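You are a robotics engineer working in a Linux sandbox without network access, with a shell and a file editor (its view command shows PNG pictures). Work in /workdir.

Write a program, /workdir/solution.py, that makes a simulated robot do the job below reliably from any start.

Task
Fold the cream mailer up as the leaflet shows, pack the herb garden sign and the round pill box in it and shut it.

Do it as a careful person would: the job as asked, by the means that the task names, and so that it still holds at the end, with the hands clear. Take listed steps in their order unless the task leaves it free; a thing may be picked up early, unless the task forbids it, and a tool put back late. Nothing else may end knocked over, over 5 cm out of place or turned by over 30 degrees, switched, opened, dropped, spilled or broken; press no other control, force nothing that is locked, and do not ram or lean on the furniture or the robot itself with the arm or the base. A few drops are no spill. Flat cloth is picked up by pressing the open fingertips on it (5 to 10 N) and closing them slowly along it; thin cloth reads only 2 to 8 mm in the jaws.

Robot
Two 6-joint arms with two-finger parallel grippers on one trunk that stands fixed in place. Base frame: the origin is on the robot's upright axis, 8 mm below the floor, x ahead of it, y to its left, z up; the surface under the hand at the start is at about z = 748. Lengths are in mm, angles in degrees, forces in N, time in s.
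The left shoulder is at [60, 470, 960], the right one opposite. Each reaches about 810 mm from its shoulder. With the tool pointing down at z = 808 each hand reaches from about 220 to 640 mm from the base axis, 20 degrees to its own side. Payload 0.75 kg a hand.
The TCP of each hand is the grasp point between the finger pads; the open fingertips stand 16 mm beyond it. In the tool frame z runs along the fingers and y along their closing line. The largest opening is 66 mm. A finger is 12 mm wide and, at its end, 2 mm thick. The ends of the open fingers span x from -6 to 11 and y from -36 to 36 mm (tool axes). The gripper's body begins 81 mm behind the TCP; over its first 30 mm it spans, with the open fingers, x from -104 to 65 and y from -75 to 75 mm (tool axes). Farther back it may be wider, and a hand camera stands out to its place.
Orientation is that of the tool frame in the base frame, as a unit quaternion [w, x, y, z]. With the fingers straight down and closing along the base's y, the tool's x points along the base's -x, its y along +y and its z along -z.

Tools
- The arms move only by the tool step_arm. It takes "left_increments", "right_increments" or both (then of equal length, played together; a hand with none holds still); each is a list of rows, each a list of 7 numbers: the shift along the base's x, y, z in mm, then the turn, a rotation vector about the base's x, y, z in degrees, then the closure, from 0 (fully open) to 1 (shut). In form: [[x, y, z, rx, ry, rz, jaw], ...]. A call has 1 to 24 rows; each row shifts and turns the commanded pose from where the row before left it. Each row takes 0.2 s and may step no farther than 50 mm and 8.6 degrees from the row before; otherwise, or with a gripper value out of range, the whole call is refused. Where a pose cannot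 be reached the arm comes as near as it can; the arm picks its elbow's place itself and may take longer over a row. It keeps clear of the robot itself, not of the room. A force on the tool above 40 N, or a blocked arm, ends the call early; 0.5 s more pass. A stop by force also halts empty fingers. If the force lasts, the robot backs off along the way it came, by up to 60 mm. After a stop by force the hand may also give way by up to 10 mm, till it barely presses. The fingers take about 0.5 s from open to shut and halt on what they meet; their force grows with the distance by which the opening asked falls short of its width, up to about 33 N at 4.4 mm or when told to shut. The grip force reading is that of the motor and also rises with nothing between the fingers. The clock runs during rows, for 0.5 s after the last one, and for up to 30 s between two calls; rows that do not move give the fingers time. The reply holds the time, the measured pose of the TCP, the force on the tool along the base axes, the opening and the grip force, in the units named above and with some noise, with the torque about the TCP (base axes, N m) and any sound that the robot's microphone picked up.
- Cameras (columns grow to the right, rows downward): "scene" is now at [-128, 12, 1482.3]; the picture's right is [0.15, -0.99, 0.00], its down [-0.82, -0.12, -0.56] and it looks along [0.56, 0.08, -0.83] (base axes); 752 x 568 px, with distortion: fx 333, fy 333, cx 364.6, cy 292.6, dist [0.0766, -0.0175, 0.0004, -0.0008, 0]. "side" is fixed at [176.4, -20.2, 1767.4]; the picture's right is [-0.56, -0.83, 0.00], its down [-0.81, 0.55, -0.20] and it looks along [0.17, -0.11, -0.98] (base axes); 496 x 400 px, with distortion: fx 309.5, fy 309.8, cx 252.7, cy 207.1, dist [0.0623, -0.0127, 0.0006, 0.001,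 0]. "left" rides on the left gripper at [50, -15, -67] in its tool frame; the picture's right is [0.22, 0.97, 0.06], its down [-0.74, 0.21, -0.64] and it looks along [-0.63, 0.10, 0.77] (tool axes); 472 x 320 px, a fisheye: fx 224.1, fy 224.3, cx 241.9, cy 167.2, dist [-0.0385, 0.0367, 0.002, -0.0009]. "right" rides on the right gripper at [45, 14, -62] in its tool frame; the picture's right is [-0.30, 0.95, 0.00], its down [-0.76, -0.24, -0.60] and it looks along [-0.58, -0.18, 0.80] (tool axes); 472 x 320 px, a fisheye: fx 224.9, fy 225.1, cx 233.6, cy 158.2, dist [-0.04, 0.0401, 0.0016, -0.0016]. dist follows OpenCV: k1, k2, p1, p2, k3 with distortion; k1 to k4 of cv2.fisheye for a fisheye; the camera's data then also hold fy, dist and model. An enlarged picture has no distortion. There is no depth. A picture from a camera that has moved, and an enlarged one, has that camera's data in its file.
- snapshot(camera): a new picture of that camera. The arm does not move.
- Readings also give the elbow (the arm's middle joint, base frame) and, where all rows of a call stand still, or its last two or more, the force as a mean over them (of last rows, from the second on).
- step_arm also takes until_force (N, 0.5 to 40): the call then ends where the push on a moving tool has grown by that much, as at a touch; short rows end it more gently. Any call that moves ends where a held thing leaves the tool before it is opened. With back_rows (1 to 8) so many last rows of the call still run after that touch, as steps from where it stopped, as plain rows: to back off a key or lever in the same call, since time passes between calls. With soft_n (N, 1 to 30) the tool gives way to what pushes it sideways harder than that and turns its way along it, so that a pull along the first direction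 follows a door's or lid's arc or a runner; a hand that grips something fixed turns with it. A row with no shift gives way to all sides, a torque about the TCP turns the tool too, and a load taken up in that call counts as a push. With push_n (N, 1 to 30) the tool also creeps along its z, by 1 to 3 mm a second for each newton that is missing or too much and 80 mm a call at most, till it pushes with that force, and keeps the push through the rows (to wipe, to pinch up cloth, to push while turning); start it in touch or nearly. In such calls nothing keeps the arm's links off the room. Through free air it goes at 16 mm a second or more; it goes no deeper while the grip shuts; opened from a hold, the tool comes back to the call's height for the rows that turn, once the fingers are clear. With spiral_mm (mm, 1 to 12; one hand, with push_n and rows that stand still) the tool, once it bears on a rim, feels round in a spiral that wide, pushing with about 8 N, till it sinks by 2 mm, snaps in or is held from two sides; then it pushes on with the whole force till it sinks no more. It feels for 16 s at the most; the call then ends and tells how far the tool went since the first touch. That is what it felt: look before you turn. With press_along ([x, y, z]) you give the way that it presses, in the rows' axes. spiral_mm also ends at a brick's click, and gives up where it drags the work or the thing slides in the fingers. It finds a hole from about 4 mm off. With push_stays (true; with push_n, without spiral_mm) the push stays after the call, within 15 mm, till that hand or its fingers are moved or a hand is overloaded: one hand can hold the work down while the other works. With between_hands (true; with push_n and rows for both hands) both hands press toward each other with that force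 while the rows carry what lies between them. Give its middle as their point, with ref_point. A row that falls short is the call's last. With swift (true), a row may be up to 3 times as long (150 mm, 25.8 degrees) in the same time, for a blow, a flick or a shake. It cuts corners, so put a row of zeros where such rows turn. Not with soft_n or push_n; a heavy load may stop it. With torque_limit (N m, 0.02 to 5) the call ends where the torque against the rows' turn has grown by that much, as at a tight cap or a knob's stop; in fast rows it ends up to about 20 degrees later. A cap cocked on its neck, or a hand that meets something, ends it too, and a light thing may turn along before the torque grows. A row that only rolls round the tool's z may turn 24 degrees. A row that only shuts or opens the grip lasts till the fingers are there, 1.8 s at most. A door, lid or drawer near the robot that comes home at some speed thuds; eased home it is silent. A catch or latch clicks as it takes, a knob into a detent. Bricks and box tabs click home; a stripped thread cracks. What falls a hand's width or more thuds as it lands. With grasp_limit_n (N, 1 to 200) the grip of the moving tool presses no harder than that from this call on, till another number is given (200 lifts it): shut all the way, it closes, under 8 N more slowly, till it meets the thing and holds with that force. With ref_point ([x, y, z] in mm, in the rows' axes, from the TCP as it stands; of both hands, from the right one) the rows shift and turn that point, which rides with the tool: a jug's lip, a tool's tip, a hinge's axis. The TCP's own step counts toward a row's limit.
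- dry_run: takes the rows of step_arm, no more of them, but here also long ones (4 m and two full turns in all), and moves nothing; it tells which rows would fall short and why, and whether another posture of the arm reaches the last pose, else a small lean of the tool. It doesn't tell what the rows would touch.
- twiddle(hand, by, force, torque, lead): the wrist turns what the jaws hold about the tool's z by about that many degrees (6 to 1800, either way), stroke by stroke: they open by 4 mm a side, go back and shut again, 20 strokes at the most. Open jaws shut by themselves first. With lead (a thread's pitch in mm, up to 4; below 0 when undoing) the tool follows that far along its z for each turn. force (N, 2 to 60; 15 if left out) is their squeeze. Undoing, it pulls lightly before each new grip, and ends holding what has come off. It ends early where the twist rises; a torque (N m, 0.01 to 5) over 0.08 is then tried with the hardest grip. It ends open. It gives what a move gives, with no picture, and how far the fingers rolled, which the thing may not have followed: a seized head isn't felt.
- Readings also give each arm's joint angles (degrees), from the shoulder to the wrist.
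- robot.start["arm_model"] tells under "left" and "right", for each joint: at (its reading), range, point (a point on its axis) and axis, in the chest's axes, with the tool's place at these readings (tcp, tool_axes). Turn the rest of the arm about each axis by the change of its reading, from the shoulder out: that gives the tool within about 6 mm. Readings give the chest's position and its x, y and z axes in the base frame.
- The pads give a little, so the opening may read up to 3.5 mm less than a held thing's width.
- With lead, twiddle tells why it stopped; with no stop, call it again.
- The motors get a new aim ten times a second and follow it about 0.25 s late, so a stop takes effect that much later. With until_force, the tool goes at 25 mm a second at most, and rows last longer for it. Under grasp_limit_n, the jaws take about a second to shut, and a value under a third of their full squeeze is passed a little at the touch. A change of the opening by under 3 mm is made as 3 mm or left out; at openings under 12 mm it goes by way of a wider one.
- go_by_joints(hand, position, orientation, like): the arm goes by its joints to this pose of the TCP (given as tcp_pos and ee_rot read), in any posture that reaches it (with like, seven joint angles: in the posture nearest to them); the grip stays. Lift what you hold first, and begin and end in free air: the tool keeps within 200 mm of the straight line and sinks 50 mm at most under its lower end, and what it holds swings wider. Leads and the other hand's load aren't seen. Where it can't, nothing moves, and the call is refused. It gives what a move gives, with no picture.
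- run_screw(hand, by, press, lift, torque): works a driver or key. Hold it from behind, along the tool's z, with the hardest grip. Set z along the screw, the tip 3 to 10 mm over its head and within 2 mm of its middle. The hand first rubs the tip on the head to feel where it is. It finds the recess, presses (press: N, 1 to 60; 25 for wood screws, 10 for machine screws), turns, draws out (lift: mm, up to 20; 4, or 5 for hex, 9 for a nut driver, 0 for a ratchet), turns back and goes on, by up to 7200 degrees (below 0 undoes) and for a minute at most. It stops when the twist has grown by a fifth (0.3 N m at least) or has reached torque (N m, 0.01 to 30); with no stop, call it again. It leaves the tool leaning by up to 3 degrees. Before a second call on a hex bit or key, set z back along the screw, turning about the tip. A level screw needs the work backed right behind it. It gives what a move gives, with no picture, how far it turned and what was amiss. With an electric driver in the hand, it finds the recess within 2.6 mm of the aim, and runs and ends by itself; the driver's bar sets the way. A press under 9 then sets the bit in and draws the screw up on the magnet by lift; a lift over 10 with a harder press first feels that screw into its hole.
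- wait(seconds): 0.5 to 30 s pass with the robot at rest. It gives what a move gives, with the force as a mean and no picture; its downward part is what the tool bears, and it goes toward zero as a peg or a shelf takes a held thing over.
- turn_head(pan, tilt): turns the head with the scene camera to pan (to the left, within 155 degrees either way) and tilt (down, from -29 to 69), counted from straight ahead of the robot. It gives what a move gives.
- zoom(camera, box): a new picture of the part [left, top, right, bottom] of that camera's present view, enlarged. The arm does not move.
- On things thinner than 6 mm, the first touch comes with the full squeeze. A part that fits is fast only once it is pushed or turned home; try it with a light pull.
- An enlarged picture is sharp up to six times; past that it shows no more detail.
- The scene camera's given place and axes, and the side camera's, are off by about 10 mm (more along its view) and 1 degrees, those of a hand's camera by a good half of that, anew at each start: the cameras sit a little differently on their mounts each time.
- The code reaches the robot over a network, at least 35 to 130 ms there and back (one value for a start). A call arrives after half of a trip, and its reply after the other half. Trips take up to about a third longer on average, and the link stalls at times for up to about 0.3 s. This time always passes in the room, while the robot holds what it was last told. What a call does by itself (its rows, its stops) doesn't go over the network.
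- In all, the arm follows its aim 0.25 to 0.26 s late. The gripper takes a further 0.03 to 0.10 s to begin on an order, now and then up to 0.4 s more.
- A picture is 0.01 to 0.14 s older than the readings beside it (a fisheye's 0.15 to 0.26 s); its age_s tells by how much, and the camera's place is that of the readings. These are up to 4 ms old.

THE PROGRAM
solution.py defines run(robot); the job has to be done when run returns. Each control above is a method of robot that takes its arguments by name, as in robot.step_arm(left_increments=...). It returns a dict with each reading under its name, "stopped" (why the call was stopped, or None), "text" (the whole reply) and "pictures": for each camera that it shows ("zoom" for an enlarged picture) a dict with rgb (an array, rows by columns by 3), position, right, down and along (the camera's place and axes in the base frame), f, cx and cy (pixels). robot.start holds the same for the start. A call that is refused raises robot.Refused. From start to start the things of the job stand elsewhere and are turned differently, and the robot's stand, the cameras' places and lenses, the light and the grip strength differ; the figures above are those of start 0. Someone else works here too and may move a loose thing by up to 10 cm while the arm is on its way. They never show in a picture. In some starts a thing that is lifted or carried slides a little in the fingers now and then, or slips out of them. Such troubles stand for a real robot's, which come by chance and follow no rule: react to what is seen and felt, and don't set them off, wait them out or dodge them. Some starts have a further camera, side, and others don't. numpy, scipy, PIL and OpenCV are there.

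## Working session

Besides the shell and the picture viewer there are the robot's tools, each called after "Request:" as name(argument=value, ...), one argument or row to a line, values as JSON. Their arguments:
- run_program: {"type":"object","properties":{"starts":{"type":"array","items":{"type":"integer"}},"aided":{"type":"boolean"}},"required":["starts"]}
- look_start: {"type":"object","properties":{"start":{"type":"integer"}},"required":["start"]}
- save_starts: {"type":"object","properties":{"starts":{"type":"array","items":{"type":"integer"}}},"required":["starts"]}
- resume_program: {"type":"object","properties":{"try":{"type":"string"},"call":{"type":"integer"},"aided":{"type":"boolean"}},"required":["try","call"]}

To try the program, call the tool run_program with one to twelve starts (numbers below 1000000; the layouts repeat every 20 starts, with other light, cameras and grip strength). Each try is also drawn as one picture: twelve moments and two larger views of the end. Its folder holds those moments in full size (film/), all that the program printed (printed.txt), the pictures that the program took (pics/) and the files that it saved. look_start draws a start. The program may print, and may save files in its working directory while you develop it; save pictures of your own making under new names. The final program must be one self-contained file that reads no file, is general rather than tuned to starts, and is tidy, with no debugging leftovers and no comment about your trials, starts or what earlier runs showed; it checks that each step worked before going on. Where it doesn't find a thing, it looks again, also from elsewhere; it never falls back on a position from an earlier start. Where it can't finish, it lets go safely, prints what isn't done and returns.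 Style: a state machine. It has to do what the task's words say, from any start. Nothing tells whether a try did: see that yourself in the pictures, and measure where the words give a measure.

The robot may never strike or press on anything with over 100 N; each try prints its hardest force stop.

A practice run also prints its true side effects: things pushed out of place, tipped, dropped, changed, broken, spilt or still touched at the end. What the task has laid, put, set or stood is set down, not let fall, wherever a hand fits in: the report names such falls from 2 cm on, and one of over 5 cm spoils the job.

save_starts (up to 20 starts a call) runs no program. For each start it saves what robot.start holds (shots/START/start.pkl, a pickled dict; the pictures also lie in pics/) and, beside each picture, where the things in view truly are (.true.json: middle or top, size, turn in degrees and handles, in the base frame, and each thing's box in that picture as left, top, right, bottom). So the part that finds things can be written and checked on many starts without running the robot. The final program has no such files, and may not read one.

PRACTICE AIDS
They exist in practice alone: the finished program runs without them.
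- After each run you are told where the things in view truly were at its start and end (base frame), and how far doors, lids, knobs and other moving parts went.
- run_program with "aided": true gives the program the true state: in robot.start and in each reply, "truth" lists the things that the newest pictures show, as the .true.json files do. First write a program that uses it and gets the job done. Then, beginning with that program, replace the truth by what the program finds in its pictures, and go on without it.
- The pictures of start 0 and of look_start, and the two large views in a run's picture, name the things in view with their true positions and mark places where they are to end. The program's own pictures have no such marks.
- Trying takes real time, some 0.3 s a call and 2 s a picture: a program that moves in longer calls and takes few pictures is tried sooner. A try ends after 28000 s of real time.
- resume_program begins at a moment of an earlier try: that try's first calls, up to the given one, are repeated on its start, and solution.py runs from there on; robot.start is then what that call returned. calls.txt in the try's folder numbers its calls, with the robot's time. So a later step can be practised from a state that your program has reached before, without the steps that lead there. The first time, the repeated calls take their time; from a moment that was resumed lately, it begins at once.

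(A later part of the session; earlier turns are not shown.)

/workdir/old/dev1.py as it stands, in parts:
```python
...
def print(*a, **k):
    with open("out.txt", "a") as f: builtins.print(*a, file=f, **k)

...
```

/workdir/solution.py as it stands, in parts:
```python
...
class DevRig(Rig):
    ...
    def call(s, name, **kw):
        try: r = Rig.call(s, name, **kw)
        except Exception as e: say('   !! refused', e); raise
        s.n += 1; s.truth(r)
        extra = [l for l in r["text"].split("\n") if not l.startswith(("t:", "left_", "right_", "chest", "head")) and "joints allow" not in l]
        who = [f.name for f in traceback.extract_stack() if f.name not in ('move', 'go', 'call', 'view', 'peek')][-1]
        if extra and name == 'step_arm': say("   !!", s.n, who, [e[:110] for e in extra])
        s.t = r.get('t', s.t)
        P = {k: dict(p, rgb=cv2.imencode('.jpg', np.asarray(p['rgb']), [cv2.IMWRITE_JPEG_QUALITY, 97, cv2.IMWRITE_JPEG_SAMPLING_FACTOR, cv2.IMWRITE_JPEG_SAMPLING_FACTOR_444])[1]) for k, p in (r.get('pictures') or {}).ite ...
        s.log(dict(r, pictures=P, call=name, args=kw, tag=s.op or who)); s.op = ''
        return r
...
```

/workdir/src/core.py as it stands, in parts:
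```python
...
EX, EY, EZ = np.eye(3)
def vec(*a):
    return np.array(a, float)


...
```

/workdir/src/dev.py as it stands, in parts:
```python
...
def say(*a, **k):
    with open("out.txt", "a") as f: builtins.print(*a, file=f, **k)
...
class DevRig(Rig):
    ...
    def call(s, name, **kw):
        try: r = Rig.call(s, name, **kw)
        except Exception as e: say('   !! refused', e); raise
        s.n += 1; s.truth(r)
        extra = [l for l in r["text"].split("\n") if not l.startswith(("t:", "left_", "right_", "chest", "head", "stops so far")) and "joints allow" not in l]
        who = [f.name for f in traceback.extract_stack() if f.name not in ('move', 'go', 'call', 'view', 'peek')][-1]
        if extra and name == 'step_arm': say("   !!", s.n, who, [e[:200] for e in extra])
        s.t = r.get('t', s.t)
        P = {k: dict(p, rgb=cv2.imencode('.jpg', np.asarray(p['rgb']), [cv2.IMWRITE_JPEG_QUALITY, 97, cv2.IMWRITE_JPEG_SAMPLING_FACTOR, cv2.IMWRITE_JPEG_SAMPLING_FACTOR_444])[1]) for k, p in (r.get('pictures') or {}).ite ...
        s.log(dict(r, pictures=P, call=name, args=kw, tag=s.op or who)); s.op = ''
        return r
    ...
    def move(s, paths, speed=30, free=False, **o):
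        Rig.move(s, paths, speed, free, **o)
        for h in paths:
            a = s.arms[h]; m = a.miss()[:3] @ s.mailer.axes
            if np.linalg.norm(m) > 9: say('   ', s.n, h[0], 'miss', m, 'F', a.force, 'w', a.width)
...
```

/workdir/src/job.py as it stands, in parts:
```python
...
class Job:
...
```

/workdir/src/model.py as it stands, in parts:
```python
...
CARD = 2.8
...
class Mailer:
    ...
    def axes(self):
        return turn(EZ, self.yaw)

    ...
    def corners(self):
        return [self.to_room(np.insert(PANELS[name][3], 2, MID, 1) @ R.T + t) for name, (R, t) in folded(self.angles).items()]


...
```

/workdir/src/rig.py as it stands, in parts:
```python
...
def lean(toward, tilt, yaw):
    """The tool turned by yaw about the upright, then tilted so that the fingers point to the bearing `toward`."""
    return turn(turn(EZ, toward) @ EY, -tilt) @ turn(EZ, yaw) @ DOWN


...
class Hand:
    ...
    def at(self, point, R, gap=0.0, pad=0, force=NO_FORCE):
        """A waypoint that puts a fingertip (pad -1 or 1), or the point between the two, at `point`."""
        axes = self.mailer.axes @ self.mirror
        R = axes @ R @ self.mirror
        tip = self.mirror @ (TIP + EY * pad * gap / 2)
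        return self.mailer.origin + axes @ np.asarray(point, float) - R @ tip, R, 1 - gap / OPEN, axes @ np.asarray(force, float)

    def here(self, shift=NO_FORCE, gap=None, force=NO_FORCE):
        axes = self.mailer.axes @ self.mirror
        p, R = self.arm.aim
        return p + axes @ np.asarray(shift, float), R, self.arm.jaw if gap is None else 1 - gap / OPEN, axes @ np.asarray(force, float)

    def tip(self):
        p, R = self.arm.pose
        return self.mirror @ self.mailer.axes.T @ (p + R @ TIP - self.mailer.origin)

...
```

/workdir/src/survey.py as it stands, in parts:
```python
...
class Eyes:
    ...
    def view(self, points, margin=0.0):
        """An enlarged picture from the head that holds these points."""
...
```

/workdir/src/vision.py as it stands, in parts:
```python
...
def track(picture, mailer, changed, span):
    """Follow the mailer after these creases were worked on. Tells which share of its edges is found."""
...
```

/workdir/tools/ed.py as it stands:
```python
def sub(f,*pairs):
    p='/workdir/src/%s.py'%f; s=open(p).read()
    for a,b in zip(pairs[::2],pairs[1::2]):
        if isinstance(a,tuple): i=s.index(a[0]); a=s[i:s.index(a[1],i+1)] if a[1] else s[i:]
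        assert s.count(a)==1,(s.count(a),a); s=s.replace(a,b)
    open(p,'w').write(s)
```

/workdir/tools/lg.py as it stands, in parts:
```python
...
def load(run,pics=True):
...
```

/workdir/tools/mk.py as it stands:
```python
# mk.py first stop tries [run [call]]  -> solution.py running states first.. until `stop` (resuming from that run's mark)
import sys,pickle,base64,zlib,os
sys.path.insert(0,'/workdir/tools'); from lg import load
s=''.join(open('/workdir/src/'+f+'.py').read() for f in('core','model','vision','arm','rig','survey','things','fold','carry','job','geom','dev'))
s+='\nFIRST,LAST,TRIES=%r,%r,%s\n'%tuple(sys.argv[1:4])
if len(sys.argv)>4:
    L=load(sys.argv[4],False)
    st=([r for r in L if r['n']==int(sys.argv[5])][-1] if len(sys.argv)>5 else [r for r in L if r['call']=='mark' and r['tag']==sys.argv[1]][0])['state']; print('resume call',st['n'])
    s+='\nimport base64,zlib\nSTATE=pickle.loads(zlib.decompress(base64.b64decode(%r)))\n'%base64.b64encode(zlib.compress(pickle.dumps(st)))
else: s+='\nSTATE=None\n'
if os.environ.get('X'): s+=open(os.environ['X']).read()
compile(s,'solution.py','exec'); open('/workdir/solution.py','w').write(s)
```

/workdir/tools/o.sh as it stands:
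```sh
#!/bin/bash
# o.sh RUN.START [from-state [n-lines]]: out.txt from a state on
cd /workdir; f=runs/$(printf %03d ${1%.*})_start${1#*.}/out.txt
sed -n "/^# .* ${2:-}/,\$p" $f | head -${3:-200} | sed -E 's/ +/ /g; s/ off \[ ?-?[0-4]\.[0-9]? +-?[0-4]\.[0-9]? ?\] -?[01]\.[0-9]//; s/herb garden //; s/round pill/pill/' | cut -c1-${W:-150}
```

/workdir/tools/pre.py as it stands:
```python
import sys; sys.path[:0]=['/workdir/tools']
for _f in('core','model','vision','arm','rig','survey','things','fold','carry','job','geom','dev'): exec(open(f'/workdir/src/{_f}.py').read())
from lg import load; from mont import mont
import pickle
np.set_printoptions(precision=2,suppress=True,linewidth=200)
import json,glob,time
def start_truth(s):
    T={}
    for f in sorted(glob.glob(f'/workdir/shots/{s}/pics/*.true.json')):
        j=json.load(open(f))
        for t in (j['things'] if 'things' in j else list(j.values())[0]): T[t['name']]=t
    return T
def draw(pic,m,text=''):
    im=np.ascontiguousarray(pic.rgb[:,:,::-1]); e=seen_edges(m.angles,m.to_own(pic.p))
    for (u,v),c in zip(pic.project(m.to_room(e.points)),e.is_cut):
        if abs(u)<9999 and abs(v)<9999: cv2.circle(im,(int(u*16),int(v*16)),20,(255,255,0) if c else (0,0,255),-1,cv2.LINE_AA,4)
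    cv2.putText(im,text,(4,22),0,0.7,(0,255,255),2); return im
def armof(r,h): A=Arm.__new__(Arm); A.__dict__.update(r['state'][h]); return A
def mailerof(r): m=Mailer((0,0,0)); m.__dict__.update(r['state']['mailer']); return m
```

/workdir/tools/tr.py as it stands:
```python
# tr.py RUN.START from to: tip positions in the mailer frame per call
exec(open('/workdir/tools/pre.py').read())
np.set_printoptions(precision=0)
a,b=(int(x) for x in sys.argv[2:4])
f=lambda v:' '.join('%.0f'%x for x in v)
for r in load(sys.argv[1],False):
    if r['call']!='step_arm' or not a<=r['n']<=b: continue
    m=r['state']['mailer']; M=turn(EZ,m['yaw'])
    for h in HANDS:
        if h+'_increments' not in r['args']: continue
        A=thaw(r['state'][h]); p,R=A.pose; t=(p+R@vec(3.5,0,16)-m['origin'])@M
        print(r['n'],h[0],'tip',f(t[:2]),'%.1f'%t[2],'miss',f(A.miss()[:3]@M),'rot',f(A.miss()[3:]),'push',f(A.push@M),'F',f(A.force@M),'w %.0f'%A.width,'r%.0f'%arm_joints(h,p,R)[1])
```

```bash
cd /workdir
python3 - <<'EOF'
exec(open('/workdir/tools/ed.py').read())
sub('dev','''("t:", "left_", "right_", "chest", "head")''','''("t:", "left_", "right_", "chest", "head", "stops so far")''','[e[:110] for e in extra]','[e[:200] for e in extra]')
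EOF
sed -i "/\['stops so far: [0-9]*, the hardest at [0-9]* N'\]/d" runs/056_*/out.txt
cat > tools/sum.sh <<'EOF'
#!/bin/bash
# sum.sh [RUN]: one line per start: troubles with their state, and the last state
cd /workdir; n=${1:-$(ls runs | tail -1 | cut -c1-3)}
for d in runs/$(printf %03d $((10#$n)))_*; do echo "${d#runs/*start}: $(awk '/^#/{s=$4;t=$3} /^TROUBLE|^GIVE|Error/{sub(/TROUBLE (the )?/,""); printf "%s: %s | ", s, substr($0,1,60)} END{print s, t}' $d/out.txt | cut -c1-600)"; done
EOF
python3 - <<'EOF'
import sys; sys.path.insert(0,'/workdir/tools'); from lg import load
for s,n in (('2',147),('8',251),('8',262),('8',273),('8',180),('3',237)):
    r=[r for r in load('56.'+s,False) if r['n']==n][0]; print(s,n,[l for l in r['text'].split('\n') if 'reach' in l or 'stopped' in l], r['right_tcp_pos'], r['right_contact_force'], r['state']['mailer']['origin'].round())
EOF
for s in 18 3 8; do echo $s; awk '/front_wall/{exit} /look|^#/{print}' runs/056_start$s/out.txt | sed -E 's/ +/ /g; s/ off.*//; s/look //; s/ t=[0-9]+//' | tr '\n' ';' | cut -c1-900; echo; done
```

```text
2 147 ["right hand out of reach, approached as far as the arm can: row 8 (row 8: the arm would meet the robot's body; short by 8.0 mm and 0.0 degrees)"] [271.9, 30.5, 778.0] [0.5, -0.2, 2.6] [383. -30. 736.]
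8 251 ["right hand out of reach, approached as far as the arm can: row 6 (row 6: the arm would meet the robot's body; short by 9.0 mm and 0.0 degrees)"] [271.6, 38.4, 789.2] [-0.2, -0.1, 0.7] [388. -28. 737.]
8 262 ["right hand out of reach, approached as far as the arm can: row 7 (row 7: the arm would meet the robot's body; short by 7.0 mm and 0.0 degrees)"] [269.0, 31.2, 789.2] [0.2, -1.8, 1.6] [388. -28. 737.]
8 273 ["right hand out of reach, approached as far as the arm can: row 7 (row 7: the arm would meet the robot's body; short by 6.0 mm and 0.0 degrees)"] [271.3, 33.7, 789.7] [0.3, -1.0, 1.6] [388. -29. 737.]
8 180 ['stopped in row 9 (right hand): the force on the tool passed its limit at 54 N (the readings are from after the stop); the commanded pose is now the measured one'] [348.8, -184.3, 749.2] [-9.1, -4.7, 13.7] [335. -19. 737.]
3 237 ['stopped in row 9 (right hand): the force on the tool passed its limit at 42 N (the readings are from after the stop); the commanded pose is now the measured one'] [396.4, -187.2, 765.3] [5.0, 1.4, 1.1] [361. -21. 740.]
18
# 0 survey; 38 0.61 [326.7 134. ] 51;# 38 align; 42 0.63 [326.7 134. ] 51; 68 0.61 [326.7 134. ] 51; 77 0.64 [379.3 -11. ] -0; 85 0.65 [378.3 -19.2] 1; 93 0.64 [383.9 -25.3] -4; 101 0.64 [380.3 -24.8] -6;# 110 align; 114 0.62 [377.4 -25.2] -7; 122 0.63 [377.7 -24.9] -7; 130 0.62 [377.8 -24.8] -7; 138 0.50 [372.6 -26. ] -9; 146 0.60 [372.5 -25. ] -9; 154 0.56 [367.9 -23.7] -11;# 163 align; 167 0.53 [368. -23.8] -11; 175 0.54 [367.7 -24.7] -11; 183 0.55 [367.6 -24.4] -11; 191 0.56 [365.6 -23.6] -12;# 191 back_wall; 192 0.64 [366.2 -24.1] -11; 202 0.56 [366.2 -25. ] -12; 210 0.56 [368.4 -22.2] -9; 227 0.63 [367.7 -23. ] -9;# 227 centre; 231 0.61 [367.7 -23. ] -9; 239 0.63 [366.1 -24.1] -8; 247 0.61 [383.3 -24.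 ] -2;

3
# 0 survey; 38 0.59 [379.3 66.4] 12;# 38 align; 42 0.59 [379.4 66.3] 12; 57 0.59 [379.4 66.4] 12; 65 0.05 [345.4 -2.5] -14; 66 0.71 [415.7 -16.8] 8; 74 0.05 [344.7 -6.7] -14; 75 0.73 [416.1 -20.4] 9; 83 0.05 [357. -17.7] -16; 84 0.70 [416.3 -22.4] 9; 92 0.06 [344.2 -7.6] -14; 93 0.70 [416.3 -22.7] 9;# 102 align; 106 0.07 [347.1 3. ] -14; 107 0.74 [413.5 -23.3] 8; 115 0.06 [344. -3.7] -15; 116 0.73 [410.4 -27. ] 6; 124 0.08 [345.4 -19.3] -15; 125 0.73 [395.6 -26.1] 1; 133 0.61 [379.1 -25.3] -5; 141 0.62 [380.4 -25.4] -6; 149 0.62 [380.5 -24.2] -6;# 158 align; 162 0.62 [378.9 -23.7] -7; 170 0.62 [379.2 -24. ] -7; 178 0.62 [375.9 -23.8] -8; 186 0.64 [369.9 -23.4] -10; 194 0.61 [360.1 -21.1] -13;# 194 back_wall; 195 0.71 [359.8 -20.9] -13; 205 0.68 [359.8 -21.7] -13; 213 0.68 [361.9 -20.6] -11; 230 0.61 [361. -20.6] -12;# 230 centre; 234 0.61 [360.9 -20.5] -12;# 242 centre; 246 0.67 [378.2 -

8
# 0 survey; 38 0.71 [332.7 90.5] 12;# 38 align; 45 0.70 [332.7 90.5] 12; 63 0.71 [332.7 90.5] 12; 74 0.67 [320.1 -8. ] -4; 85 0.66 [315.1 -13.1] -3; 96 0.72 [310.7 -14.3] -3; 107 0.66 [322.7 -16.5] -8;# 116 align; 123 0.66 [322.3 -16.8] -8; 134 0.70 [335.9 -21.4] -13;# 134 back_wall; 135 0.70 [335.9 -21.4] -13; 145 0.63 [336. -21.4] -13; 153 0.58 [337.3 -19.7] -11; 170 0.63 [335.6 -19.2] -11;# 170 centre; 177 0.62 [335.5 -19.2] -11;# 185 centre; 192 0.61 [330.2 -18.3] -13; 203 0.63 [375.4 -24.2] -5; 214 0.62 [376.1 -26.7] -5; 225 0.62 [375.9 -27.3] -5; 236 0.62 [384.3 -26.8] -2;
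```

```bash
cd /workdir && cat > exp/x1.py <<'EOF'
def xp(self):
    rig,m=self.rig,self.mailer
    for way,gap,F,y in (((100,35,90),0,10,-120),((100,20,90),0,10,-120),((100,5,90),0,10,-120),((100,35,90),40,10,-120),((100,35,90),0,22,-120),((90,20,0),0,10,-120),((0,20,90),0,10,-120),((0,17,180),0,10,-120),((150,25,90),0,10,-120),((90,30,90),66,10,-120)):
        out=[]
        for dx in (-22,22):
            if dx>0 and m.origin[0]>350: continue
            R=lean(*way); z=CARD+5*abs(R[2,0]); o=m.origin.copy(); yaw=m.yaw; f=F if dx<0 else 5
            try:
                rig.move({h.name:[h.at((0,y,z+d),R,gap) for d in (40,10)] for h in self.hands},free=True)
                rig.move({h.name:[h.at((0,y,z),R,gap,force=-EZ*f)] for h in self.hands},4)
                t0=[h.tip() for h in self.hands]
                rig.move({h.name:[h.at((dx,y,z),R,gap,force=vec(np.sign(dx)*2,0,-f))] for h in self.hands},6)
                d=[(h.tip()-t)[0] for h,t in zip(self.hands,t0)]; FF=[h.arm.force[[0,2]].round() for h in self.hands]
            except Trouble as e: d=FF=[0,0]; out.append('STOP')
            rig.move({h.name:[h.here(),h.here((0,-10,30)),h.here((0,-80,70))] for h in self.hands})
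            track(self.eyes.view(np.vstack(m.corners()),30),m,(),40)
            out.append('tips %.0f %.0f card %.0f yaw %.0f F %s %s'%(*d,(m.origin-o)@m.axes[:,0],m.yaw-yaw,*FF))
        say(way,gap,F,' | '.join(out))
Job.back_wall=xp
EOF
X=exp/x1.py python3 tools/mk.py back_wall end 1 56.9
```

```text
resume call 84
```

Request:
resume_program(
  try="runs/056_start9",
  call=84,
  aided=true,
)

```text
start 9: the program ran to its end; ended at 229 s after 89 calls; force stops 0; side effects: none; picture: runs/057_start9/film.png
truly, at the start (base frame, mm): cream mailer middle [368.0, -142.0, 751.0], turned -110.0 degrees; herb garden sign middle [341.0, -405.0, 758.0], turned -99.0 degrees; cream mailer inside top [371.0, -143.0, 753.0], turned -110.0 degrees; round pill box middle [490.0, 153.0, 759.0], turned -146.0 degrees; cream mailer left front ear middle [326.0, -12.0, 751.0], turned to -0.0 degrees (shut 90.0, open 0.0); cream mailer left outer wall middle [408.0, -30.0, 751.0], turned to -0.0 degrees (shut 90.0, open 0.0); cream mailer left wall top middle [419.0, 2.0, 751.0], turned to 0.0 degrees (shut 90.0, open 0.0); cream mailer left inner wall middle [431.0, 33.0, 751.0], turned to 0.0 degrees (shut 90.0, open 0.0); cream mailer front wall middle [288.0, -113.0, 751.0], turned to 0.0 degrees (shut 90.0, open 0.0); cream mailer left back ear middle [483.0, -68.0, 751.0], turned to 0.0 degrees (shut 90.0, open 0.0); cream mailer back wall middle [447.0, -171.0, 751.0], turned to -0.0 degrees (shut 90.0, open 0.0); cream mailer right front ear middle [253.0, -216.0, 751.0], turned to -0.0 degrees (shut 90.0, open 0.0); cream mailer left lid wing middle [559.0, -106.0, 751.0], turned to 0.0 degrees (shut 90.0, open 0.0); cream mailer right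 inner wall middle [304.0, -317.0, 751.0], turned to 0.0 degrees (shut 90.0, open 0.0); cream mailer right outer wall middle [327.0, -254.0, 751.0], turned to -0.0 degrees (shut 90.0, open 0.0); cream mailer right back ear middle [409.0, -272.0, 751.0], turned to 0.0 degrees (shut 90.0, open 0.0)
truly, at the end (base frame, mm): cream mailer middle [367.0, 16.0, 751.0], turned -111.0 degrees; herb garden sign middle [342.0, -436.0, 758.0], turned -99.0 degrees; cream mailer inside top [370.0, 15.0, 753.0], turned -111.0 degrees; round pill box middle [531.0, 206.0, 759.0], turned -147.0 degrees; cream mailer right inner wall middle [300.0, -158.0, 752.0], turned to 0.2 degrees (shut 90.0, open 0.0); cream mailer left inner wall middle [434.0, 190.0, 752.0], turned to 0.2 degrees (shut 90.0, open 0.0); cream mailer left wall top middle [422.0, 159.0, 751.0], turned to 0.3 degrees (shut 90.0, open 0.0); cream mailer right wall top middle [312.0, -126.0, 751.0], turned to 0.3 degrees (shut 90.0, open 0.0); cream mailer left outer wall middle [410.0, 127.0, 751.0], turned to -0.0 degrees (shut 90.0, open 0.0); cream mailer right outer wall middle [324.0, -95.0, 751.0], turned to -0.0 degrees (shut 90.0, open 0.0); cream mailer left front ear middle [328.0, 147.0, 751.0], turned to 0.0 degrees (shut 90.0, open 0.0); cream mailer right back ear middle [405.0, -115.0, 751.0], turned to 0.0 degrees (shut 90.0, open 0.0); cream mailer left back ear middle [483.0, 87.0, 751.0], turned to 0.0 degrees (shut 90.0, open 0.0); cream mailer right front ear middle [250.0, -55.0, 751.0], turned to 0.0 degrees (shut 90.0, open 0.0); cream mailer right lid wing middle [487.0, -137.0, 751.0], turned to 0.0 degrees (shut 90.0, open 0.0); cream mailer left lid wing middle [559.0, 48.0, 751.0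], turned to 0.0 degrees (shut 90.0, open 0.0)
truly, parts that move: cream mailer left front ear turns from 90 (shut) to 0 (open) degrees: -0 at the start, -0 to -0 on the way, 0 at the end; cream mailer left outer wall turns from 90 (shut) to 0 (open) degrees: -0 at the start, -0 to -0 on the way, -0 at the end; cream mailer left wall top turns from 90 (shut) to 0 (open) degrees: 0 at the start, -0.2 to 0.3 on the way, 0.3 at the end; cream mailer left inner wall turns from 90 (shut) to 0 (open) degrees: 0 at the start, 0 to 0.2 on the way, 0.2 at the end; cream mailer front wall turns from 90 (shut) to 0 (open) degrees: 0 at the start, 0 to 0 on the way, 0 at the end; cream mailer left back ear turns from 90 (shut) to 0 (open) degrees: 0 at the start, 0 to 0 on the way, 0 at the end; cream mailer back wall turns from 90 (shut) to 0 (open) degrees: -0 at the start, -0 to -0 on the way, -0 at the end; cream mailer right front ear turns from 90 (shut) to 0 (open) degrees: -0 at the start, -0 to -0 on the way, 0 at the end
```

```bash
cd /workdir && W=190 tools/o.sh 57.9 | grep -v miss
```

```text
# 84 t=0 xp
(100, 35, 90) 0 10 tips -23 -19 card -19 yaw 0 F [5. 5.] [6. 6.] | tips 23 20 card 22 yaw -1 F [-4. 6.] [-7. 10.]
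(100, 20, 90) 0 10 tips -17 -12 card -14 yaw 1 F [4. 6.] [5. 6.]
(100, 5, 90) 0 10 tips -18 -16 card -16 yaw 0 F [5. 4.] [5. 4.] | tips 28 22 card 22 yaw -1 F [-4. 6.] [-6. 6.]
(100, 35, 90) 40 10 tips -22 -17 card -18 yaw 1 F [5. 7.] [4. 8.] | tips 27 19 card 22 yaw -2 F [-6. 12.] [-8. 12.]
(100, 35, 90) 0 22 tips -15 -10 card -15 yaw 0 F [ 8. 14.] [ 9. 14.] | tips 23 15 card 18 yaw -1 F [-5. 8.] [-8. 13.]
(90, 20, 0) 0 10 tips -17 -12 card -14 yaw 1 F [5. 7.] [5. 8.]
(0, 20, 90) 0 10 tips -16 -17 card -17 yaw -0 F [4. 7.] [4. 6.] | tips 30 21 card 25 yaw -2 F [-4. 7.] [-5. 8.]
 !! 151 xp ["right hand out of reach, approached as far as the arm can: row 3 (row 3: the arm would meet the robot's body; short by 4.0 mm and 0.0 degrees)"]
(0, 17, 180) 0 10 tips -18 -16 card -16 yaw 1 F [6. 6.] [4. 4.] | STOP | tips 0 0 card 1 yaw -0 F 0 0
(150, 25, 90) 0 10 tips -15 -15 card -16 yaw -0 F [6. 6.] [6. 7.] | tips 29 20 card 22 yaw -2 F [-5. 7.] [-6. 9.]
(90, 30, 90) 66 10 tips -19 -14 card -15 yaw 0 F [5. 6.] [5. 7.] | tips 25 21 card 23 yaw -1 F [-6. 6.] [-5. 6.]
# 173 t=228 done
```

```bash
cd /workdir && python3 - <<'EOF'
s=open('exp/x1.py').read()
a=s.index("in (((100,35,90)"); b=s.index(":\n",a)
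s=s[:a]+"in (((100,35,90),0,10,-150),((100,35,90),0,10,-120),((100,20,90),0,10,-120),((100,3,90),0,10,-120),((100,35,90),40,10,-120),((100,35,90),0,22,-120),((90,20,0),0,10,-120),((0,20,90),0,10,-120),((150,25,90),0,10,-120))"+s[b:]
s=s.replace("m.origin[0]>350","m.origin[0]>335")
open('exp/x1.py','w').write(s)
EOF
X=exp/x1.py python3 tools/mk.py back_wall end 1 56.3; python3 tools/tr.py 56.3 67 69;  python3 tools/tr.py 56.3 142 144
```

```text
resume call 194
67 l tip -0 150 15.5 miss -0 -0 -0 rot -0 -0 0 push 0 0 0 F -2 3 3 w 0 r418
67 r tip 0 -150 15.7 miss 0 0 -0 rot -0 0 -0 push 0 0 0 F -3 -1 2 w 0 r441
68 l tip 0 151 5.5 miss 0 1 -0 rot -0 0 0 push 0 0 -12 F -2 4 14 w 0 r419
68 r tip 1 -151 6.0 miss 1 -1 0 rot 0 -0 -0 push 0 0 -12 F -3 -2 14 w 0 r442
69 l tip 7 151 5.5 miss 8 8 -0 rot -1 0 -0 push 0 2 -12 F -1 8 20 w 0 r422
69 r tip -112 -144 3.6 miss 8 -12 -2 rot 1 1 1 push -3 0 -12 F 8 -4 6 w 0 r336
142 l tip 2 150 15.5 miss 2 -0 -0 rot 0 -0 0 push 0 0 0 F -2 2 2 w 0 r427
142 r tip 0 -150 14.5 miss 0 -0 -1 rot -0 -0 0 push 0 0 0 F -2 -2 1 w 0 r373
143 l tip 4 151 5.3 miss 3 1 -0 rot -1 0 0 push 0 0 -12 F -0 1 12 w 0 r426
143 r tip 1 -151 6.0 miss 1 -1 0 rot 0 0 -1 push 0 0 -12 F -4 -9 19 w 0 r372
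144 l tip -4 151 5.4 miss -2 -0 -0 rot -0 0 -0 push -1 -0 -12 F 3 -1 8 w 0 r420
144 r tip -49 -151 5.5 miss 1 -6 -0 rot 0 0 0 push -3 0 -12 F 2 -9 15 w 0 r333
```

Request:
resume_program(
  try="runs/056_start3",
  call=194,
  aided=true,
)

```text
start 3: the program ran to its end; ended at 397 s after 70 calls; force stops 0; side effects: none; picture: runs/058_start3/film.png
truly, at the start (base frame, mm): cream mailer middle [374.0, 68.0, 744.0], turned -78.0 degrees; herb garden sign middle [464.0, -240.0, 751.0], turned -119.0 degrees; cream mailer inside top [378.0, 69.0, 745.0], turned -78.0 degrees; round pill box middle [532.0, 322.0, 751.0], turned 115.0 degrees; cream mailer right front ear middle [316.0, -56.0, 744.0], turned to -0.0 degrees (shut 90.0, open 0.0); cream mailer right inner wall middle [413.0, -114.0, 744.0], turned to 0.0 degrees (shut 90.0, open 0.0); cream mailer right wall top middle [406.0, -82.0, 744.0], turned to 0.0 degrees (shut 90.0, open 0.0); cream mailer right outer wall middle [399.0, -49.0, 744.0], turned to -0.0 degrees (shut 90.0, open 0.0); cream mailer left inner wall middle [335.0, 250.0, 744.0], turned to 0.0 degrees (shut 90.0, open 0.0); cream mailer left back ear middle [433.0, 191.0, 744.0], turned to 0.0 degrees (shut 90.0, open 0.0); cream mailer front wall middle [292.0, 50.0, 744.0], turned to 0.0 degrees (shut 90.0, open 0.0); cream mailer right back ear middle [478.0, -21.0, 744.0], turned to 0.0 degrees (shut 90.0, open 0.0); cream mailer left wall top middle [342.0, 217.0, 744.0], turned to 0.0 degrees (shut 90.0, open 0.0); cream mailer left outer wall middle [349.0, 184.0, 744.0], turned to -0.0 degrees (shut 90.0, open 0.0); cream mailer left lid wing middle [518.0, 200.0, 744.0], turned to 0.0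 degrees (shut 90.0, open 0.0); cream mailer back wall middle [457.0, 85.0, 744.0], turned to -0.0 degrees (shut 90.0, open 0.0)
truly, at the end (base frame, mm): cream mailer middle [344.0, 6.0, 744.0], turned -105.0 degrees; herb garden sign middle [472.0, -396.0, 751.0], turned -119.0 degrees; cream mailer inside top [348.0, 5.0, 745.0], turned -105.0 degrees; round pill box middle [532.0, 322.0, 751.0], turned 115.0 degrees; cream mailer left inner wall middle [393.0, 186.0, 744.0], turned to 0.2 degrees (shut 90.0, open 0.0); cream mailer right inner wall middle [296.0, -174.0, 744.0], turned to 0.1 degrees (shut 90.0, open 0.0); cream mailer left wall top middle [385.0, 153.0, 744.0], turned to 0.2 degrees (shut 90.0, open 0.0); cream mailer right wall top middle [304.0, -142.0, 744.0], turned to 0.4 degrees (shut 90.0, open 0.0); cream mailer left outer wall middle [376.0, 121.0, 744.0], turned to -0.0 degrees (shut 90.0, open 0.0); cream mailer right outer wall middle [313.0, -109.0, 744.0], turned to -0.0 degrees (shut 90.0, open 0.0); cream mailer right back ear middle [396.0, -121.0, 744.0], turned to 0.0 degrees (shut 90.0, open 0.0); cream mailer left back ear middle [453.0, 89.0, 744.0], turned to 0.0 degrees (shut 90.0, open 0.0); cream mailer left front ear middle [293.0, 133.0, 744.0], turned to 0.0 degrees (shut 90.0, open 0.0); cream mailer right front ear middle [236.0, -77.0, 744.0], turned to 0.0 degrees (shut 90.0, open 0.0); cream mailer right lid wing middle [480.0, -134.0, 744.0], turned to 0.0 degrees (shut 90.0, open 0.0); cream mailer left lid wing middle [532.0, 58.0, 744.0], turned to 0.0 degrees (shut 90.0, open 0.0)
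truly, parts that move: cream mailer right front ear turns from 90 (shut) to 0 (open) degrees: -0 at the start, -0 to -0 on the way, 0 at the end; cream mailer right inner wall turns from 90 (shut) to 0 (open) degrees: 0 at the start, 0 to 0.3 on the way, 0.1 at the end; cream mailer right wall top turns from 90 (shut) to 0 (open) degrees: 0 at the start, -0.2 to 0.4 on the way, 0.4 at the end; cream mailer right outer wall turns from 90 (shut) to 0 (open) degrees: -0 at the start, -0 to -0 on the way, -0 at the end; cream mailer left inner wall turns from 90 (shut) to 0 (open) degrees: 0 at the start, 0 to 0.3 on the way, 0.2 at the end; cream mailer left back ear turns from 90 (shut) to 0 (open) degrees: 0 at the start, 0 to 0 on the way, 0 at the end; cream mailer front wall turns from 90 (shut) to 0 (open) degrees: 0 at the start, 0 to 0 on the way, 0 at the end; cream mailer right back ear turns from 90 (shut) to 0 (open) degrees: 0 at the start, 0 to 0 on the way, 0 at the end
```

```bash
cd /workdir && W=190 tools/o.sh 58.3 | grep -v miss
```

```text
# 194 t=0 xp
(100, 35, 90) 0 10 tips -23 -31 card 0 yaw -0 F [3. 8.] [ 2. 10.]
(100, 35, 90) 0 10 tips -18 -19 card -17 yaw -0 F [5. 7.] [6. 6.]
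(100, 20, 90) 0 10 tips -10 -12 card -10 yaw -0 F [5. 5.] [5. 6.] | tips 30 25 card 21 yaw -0 F [-3. 2.] [-4. 4.]
(100, 3, 90) 0 10 tips -17 -14 card -14 yaw 0 F [4. 4.] [4. 5.]
(100, 35, 90) 40 10 tips -23 -19 card -19 yaw 1 F [5. 6.] [6. 8.] | tips 20 15 card 16 yaw -1 F [-5. 9.] [-7. 14.]
(100, 35, 90) 0 22 tips -15 -11 card -15 yaw 1 F [ 7. 12.] [ 8. 14.] | tips 22 19 card 18 yaw -1 F [-4. 7.] [-4. 6.]
(90, 20, 0) 0 10 tips -14 -12 card -12 yaw -0 F [4. 6.] [5. 6.] | tips 29 24 card 24 yaw -1 F [-3. 3.] [-4. 6.]
(0, 20, 90) 0 10 tips -20 -19 card -18 yaw 0 F [4. 5.] [4. 5.]
(150, 25, 90) 0 10 tips -15 -13 card -14 yaw 1 F [6. 6.] [4. 5.] | tips 28 23 card 22 yaw -1 F [-5. 5.] [-5. 4.]
# 264 t=397 done
```

```bash
cd /workdir; tools/o.sh 56.3 right_side | grep -v "^#\|trouble\|clamp" | cut -c1-125 | sed -n '3,60p'; tools/o.sh 56.7 align 22 | cut -c1-100
```

```text
 == 350 lift Rinner=44 Rtop=17 Router=8
 look 352 0.54 [423.7 -25.1] 2 Router=1 Rinner=23/20
 354 r miss [ 6.3 -8.6 1.9] F [-3.7 -7.3 4.5] w 0.0
 == 355 under Router=49
 == 357 raise Rfear=100 Router=94 Rbear=98
 look 359 0.56 [423.8 -24.7] 2 Router=44 Rinner=28/20
 == 365 crease Rinner=14 Rtop=88 Router=4
 look 368 0.48 [423.9 -24.5] 2 Router=31 Rtop=33/44 Rinner=28/15
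 look 371 0.67 [423.3 -24.2] 2 front=70 back=69/67 Rinner=28/15
 == 375 ears Lbear=90 front=90 back=87
 look 376 0.60 [423. -24.4] 2 front=89 back=88 Rinner=28/15
 == 379 raise Rfear=88 Rinner=31 Rtop=78 Router=69
 == 381 over Rfear=90 Rtop=74 Router=90 Rbear=90
 == 383 low Rinner=54 Rtop=99
 == 385 pinch TILT 1 Rinner=108 Rtop=72 Lbear=93 Lfear=86
 == 387 press Rinner=107 Rtop=73
 !! 390 press_ridge ['heard: click, click', 'stops so far: 1, the hardest at 42 N']
 == 391 ridge Rinner=86 Rtop=94
 . 391 ['click', 'click']
 look 396 0.65 [422.5 -23.8] 2 Router=90 Rtop=3/93 Rinner=119/86
 look 397 0.66 [422.6 -23.9] 2 Rtop=80/93 Rinner=100/86
 == 401 ridge 
 look 402 0.61 [423. -23.3] 2 Louter=1 Linner=0 Rtop=80/93 Rinner=100/86
 == 407 lift Linner=47 Ltop=18 Louter=4
 look 409 0.62 [423.3 -23.5] 2 Louter=1 Linner=26/21 Rtop=80/93 Rinner=100/86
 411 l miss [7.4 7.5 2.3] F [-3.7 7.7 5.7] w 0.0
 == 412 under Louter=50 Lfear=86
 == 414 raise Lbear=91 Louter=90 Lfear=91
 look 416 0.64 [423.4 -23.8] 2 Louter=44 Linner=28/21 Rtop=80/93 Rinner=100/86
 == 422 crease Linner=30 Ltop=71 Louter=5 Lfear=84
 look 425 0.54 [423.5 -23.5] 2 Louter=31 Ltop=29/36 Linner=28/15 Rtop=80/93 Rinner=100/86
TROUBLE the crease on top of the left side wall has not given
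 430 r miss [ -3.3 -3.2 -10.5] F [ 2.9 0.9 -0.4] w 23.7
 look 431 0.61 [424.1 -32.8] -0 Linner=28/15 Rtop=80/93 Rinner=100/86
 432 r miss [-1.1 -2.2 -8.8] F [-2.5 -1.5 0.2] w 0.0
 433 r miss [ -3.2 -5.6 -10.4] F [-2. -2.8 2.8] w 3.9
 == 435 ridge 
 look 436 0.63 [427.5 -29.2] 0 Louter=29 Linner=23/15 Rtop=80/93 Rinner=100/86
 == 442 crease Linner=26 Ltop=74 Louter=2 Lfear=84
 look 445 0.54 [427.6 -29. ] 0 Louter=28 Ltop=29/37 Linner=22/10 Rtop=80/94 Rinner=100/86
TROUBLE the crease on top of the left side wall has not given
 450 r miss [ -4.9 -0.2 -12.5] F [ 3.2 1.5 -1.4] w 24.3
 look 451 0.62 [427.7 -21.5] -0 Linner=22/9 Rtop=80/93 Rinner=100/86
 452 r miss [ -5.2 -0.3 -11.3] F [-2. -3.6 1.1] w 0.0
 453 r miss [ -6.5 -2.4 -10.5] F [-1.8 -2.6 4.4] w 3.9
 == 455 ridge 
 look 456 0.61 [430.6 -17.3] -0 Louter=28 Linner=19/9 Rtop=80/94 Rinner=100/86
 == 462 crease Linner=25 Ltop=71 Louter=0 Lfear=84
 look 465 0.55 [430.9 -17.2] -0 Louter=25 Ltop=32/38 Rtop=80/94 Rinner=100/86
 look 466 0.57 [431. -17.2] -0 front=89 back=89 Rtop=80/94 Rinner=100/86
 == 469 raise Linner=16 Ltop=77 Louter=30
 470 l miss [8.8 7.2 8.3] F [-7.6 13.7 13.9] w 42.6
 == 471 over Linner=1 Lbear=126 Ltop=108 Louter=58 Lfear=134
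 !! 472 roll_side ['stops so far: 2, the hardest at 47 N', 'stopped in row 7 (left hand): the force on the tool passed its li
TROUBLE stopped in row 7 (left hand): the force on the tool passed its limit at 47 N (the readings are from after the stop); 
 476 r miss [ 7.6 9.8 13.2] F [ 0.1 -0.1 -2.3] w 24.6
 477 r miss [13. 12.5 24. ] F [3.2 1.4 0.5] w 24.6
GIVE UP
# 38 t=39 align
 . 43 sign True 0.83 [ 244.8 -360.4 735.9] 135.45 0.98
 look 45 0.63 [ 235.8 -102.4] -0 
 . 47 sign True 0.82 [ 244.9 -360.3 735.9] 135.44 0.97
 . 49 sign False 0.49 [ 244.9 -360.3 735.9] 135.44 0.97
TROUBLE the sign is not where it was seen
 == 50 trouble 
# 54 t=69 align
 . 56 sign 0.46
 . 60 sign 0.47
 . 63 sign True 0.8 [ 219.4 -430.4 735.9] 134.97 0.98
 look 65 0.63 [ 235.7 -102.4] -0 
 . 67 pill box True 0.89 [323.5 202.7 735.9] -0.0 0.97
 . 69 pill box True 0.89 [323.6 202.7 735.9] 0.0 0.97
 . 70 down [-3.5 -1.2 4. ]
 . 71 hold 48.8 49.58
 . 72 hold 48.8 49.58
 . 72 aside [280. 305. 735.9] 111.24
 . 73 hold 48.8 49.58
 . 81 sign False 0.47 [285.6 324.8 735.9] 76.15 1.0
 . 81 sign 0.47
 . 85 sign 0.49
```

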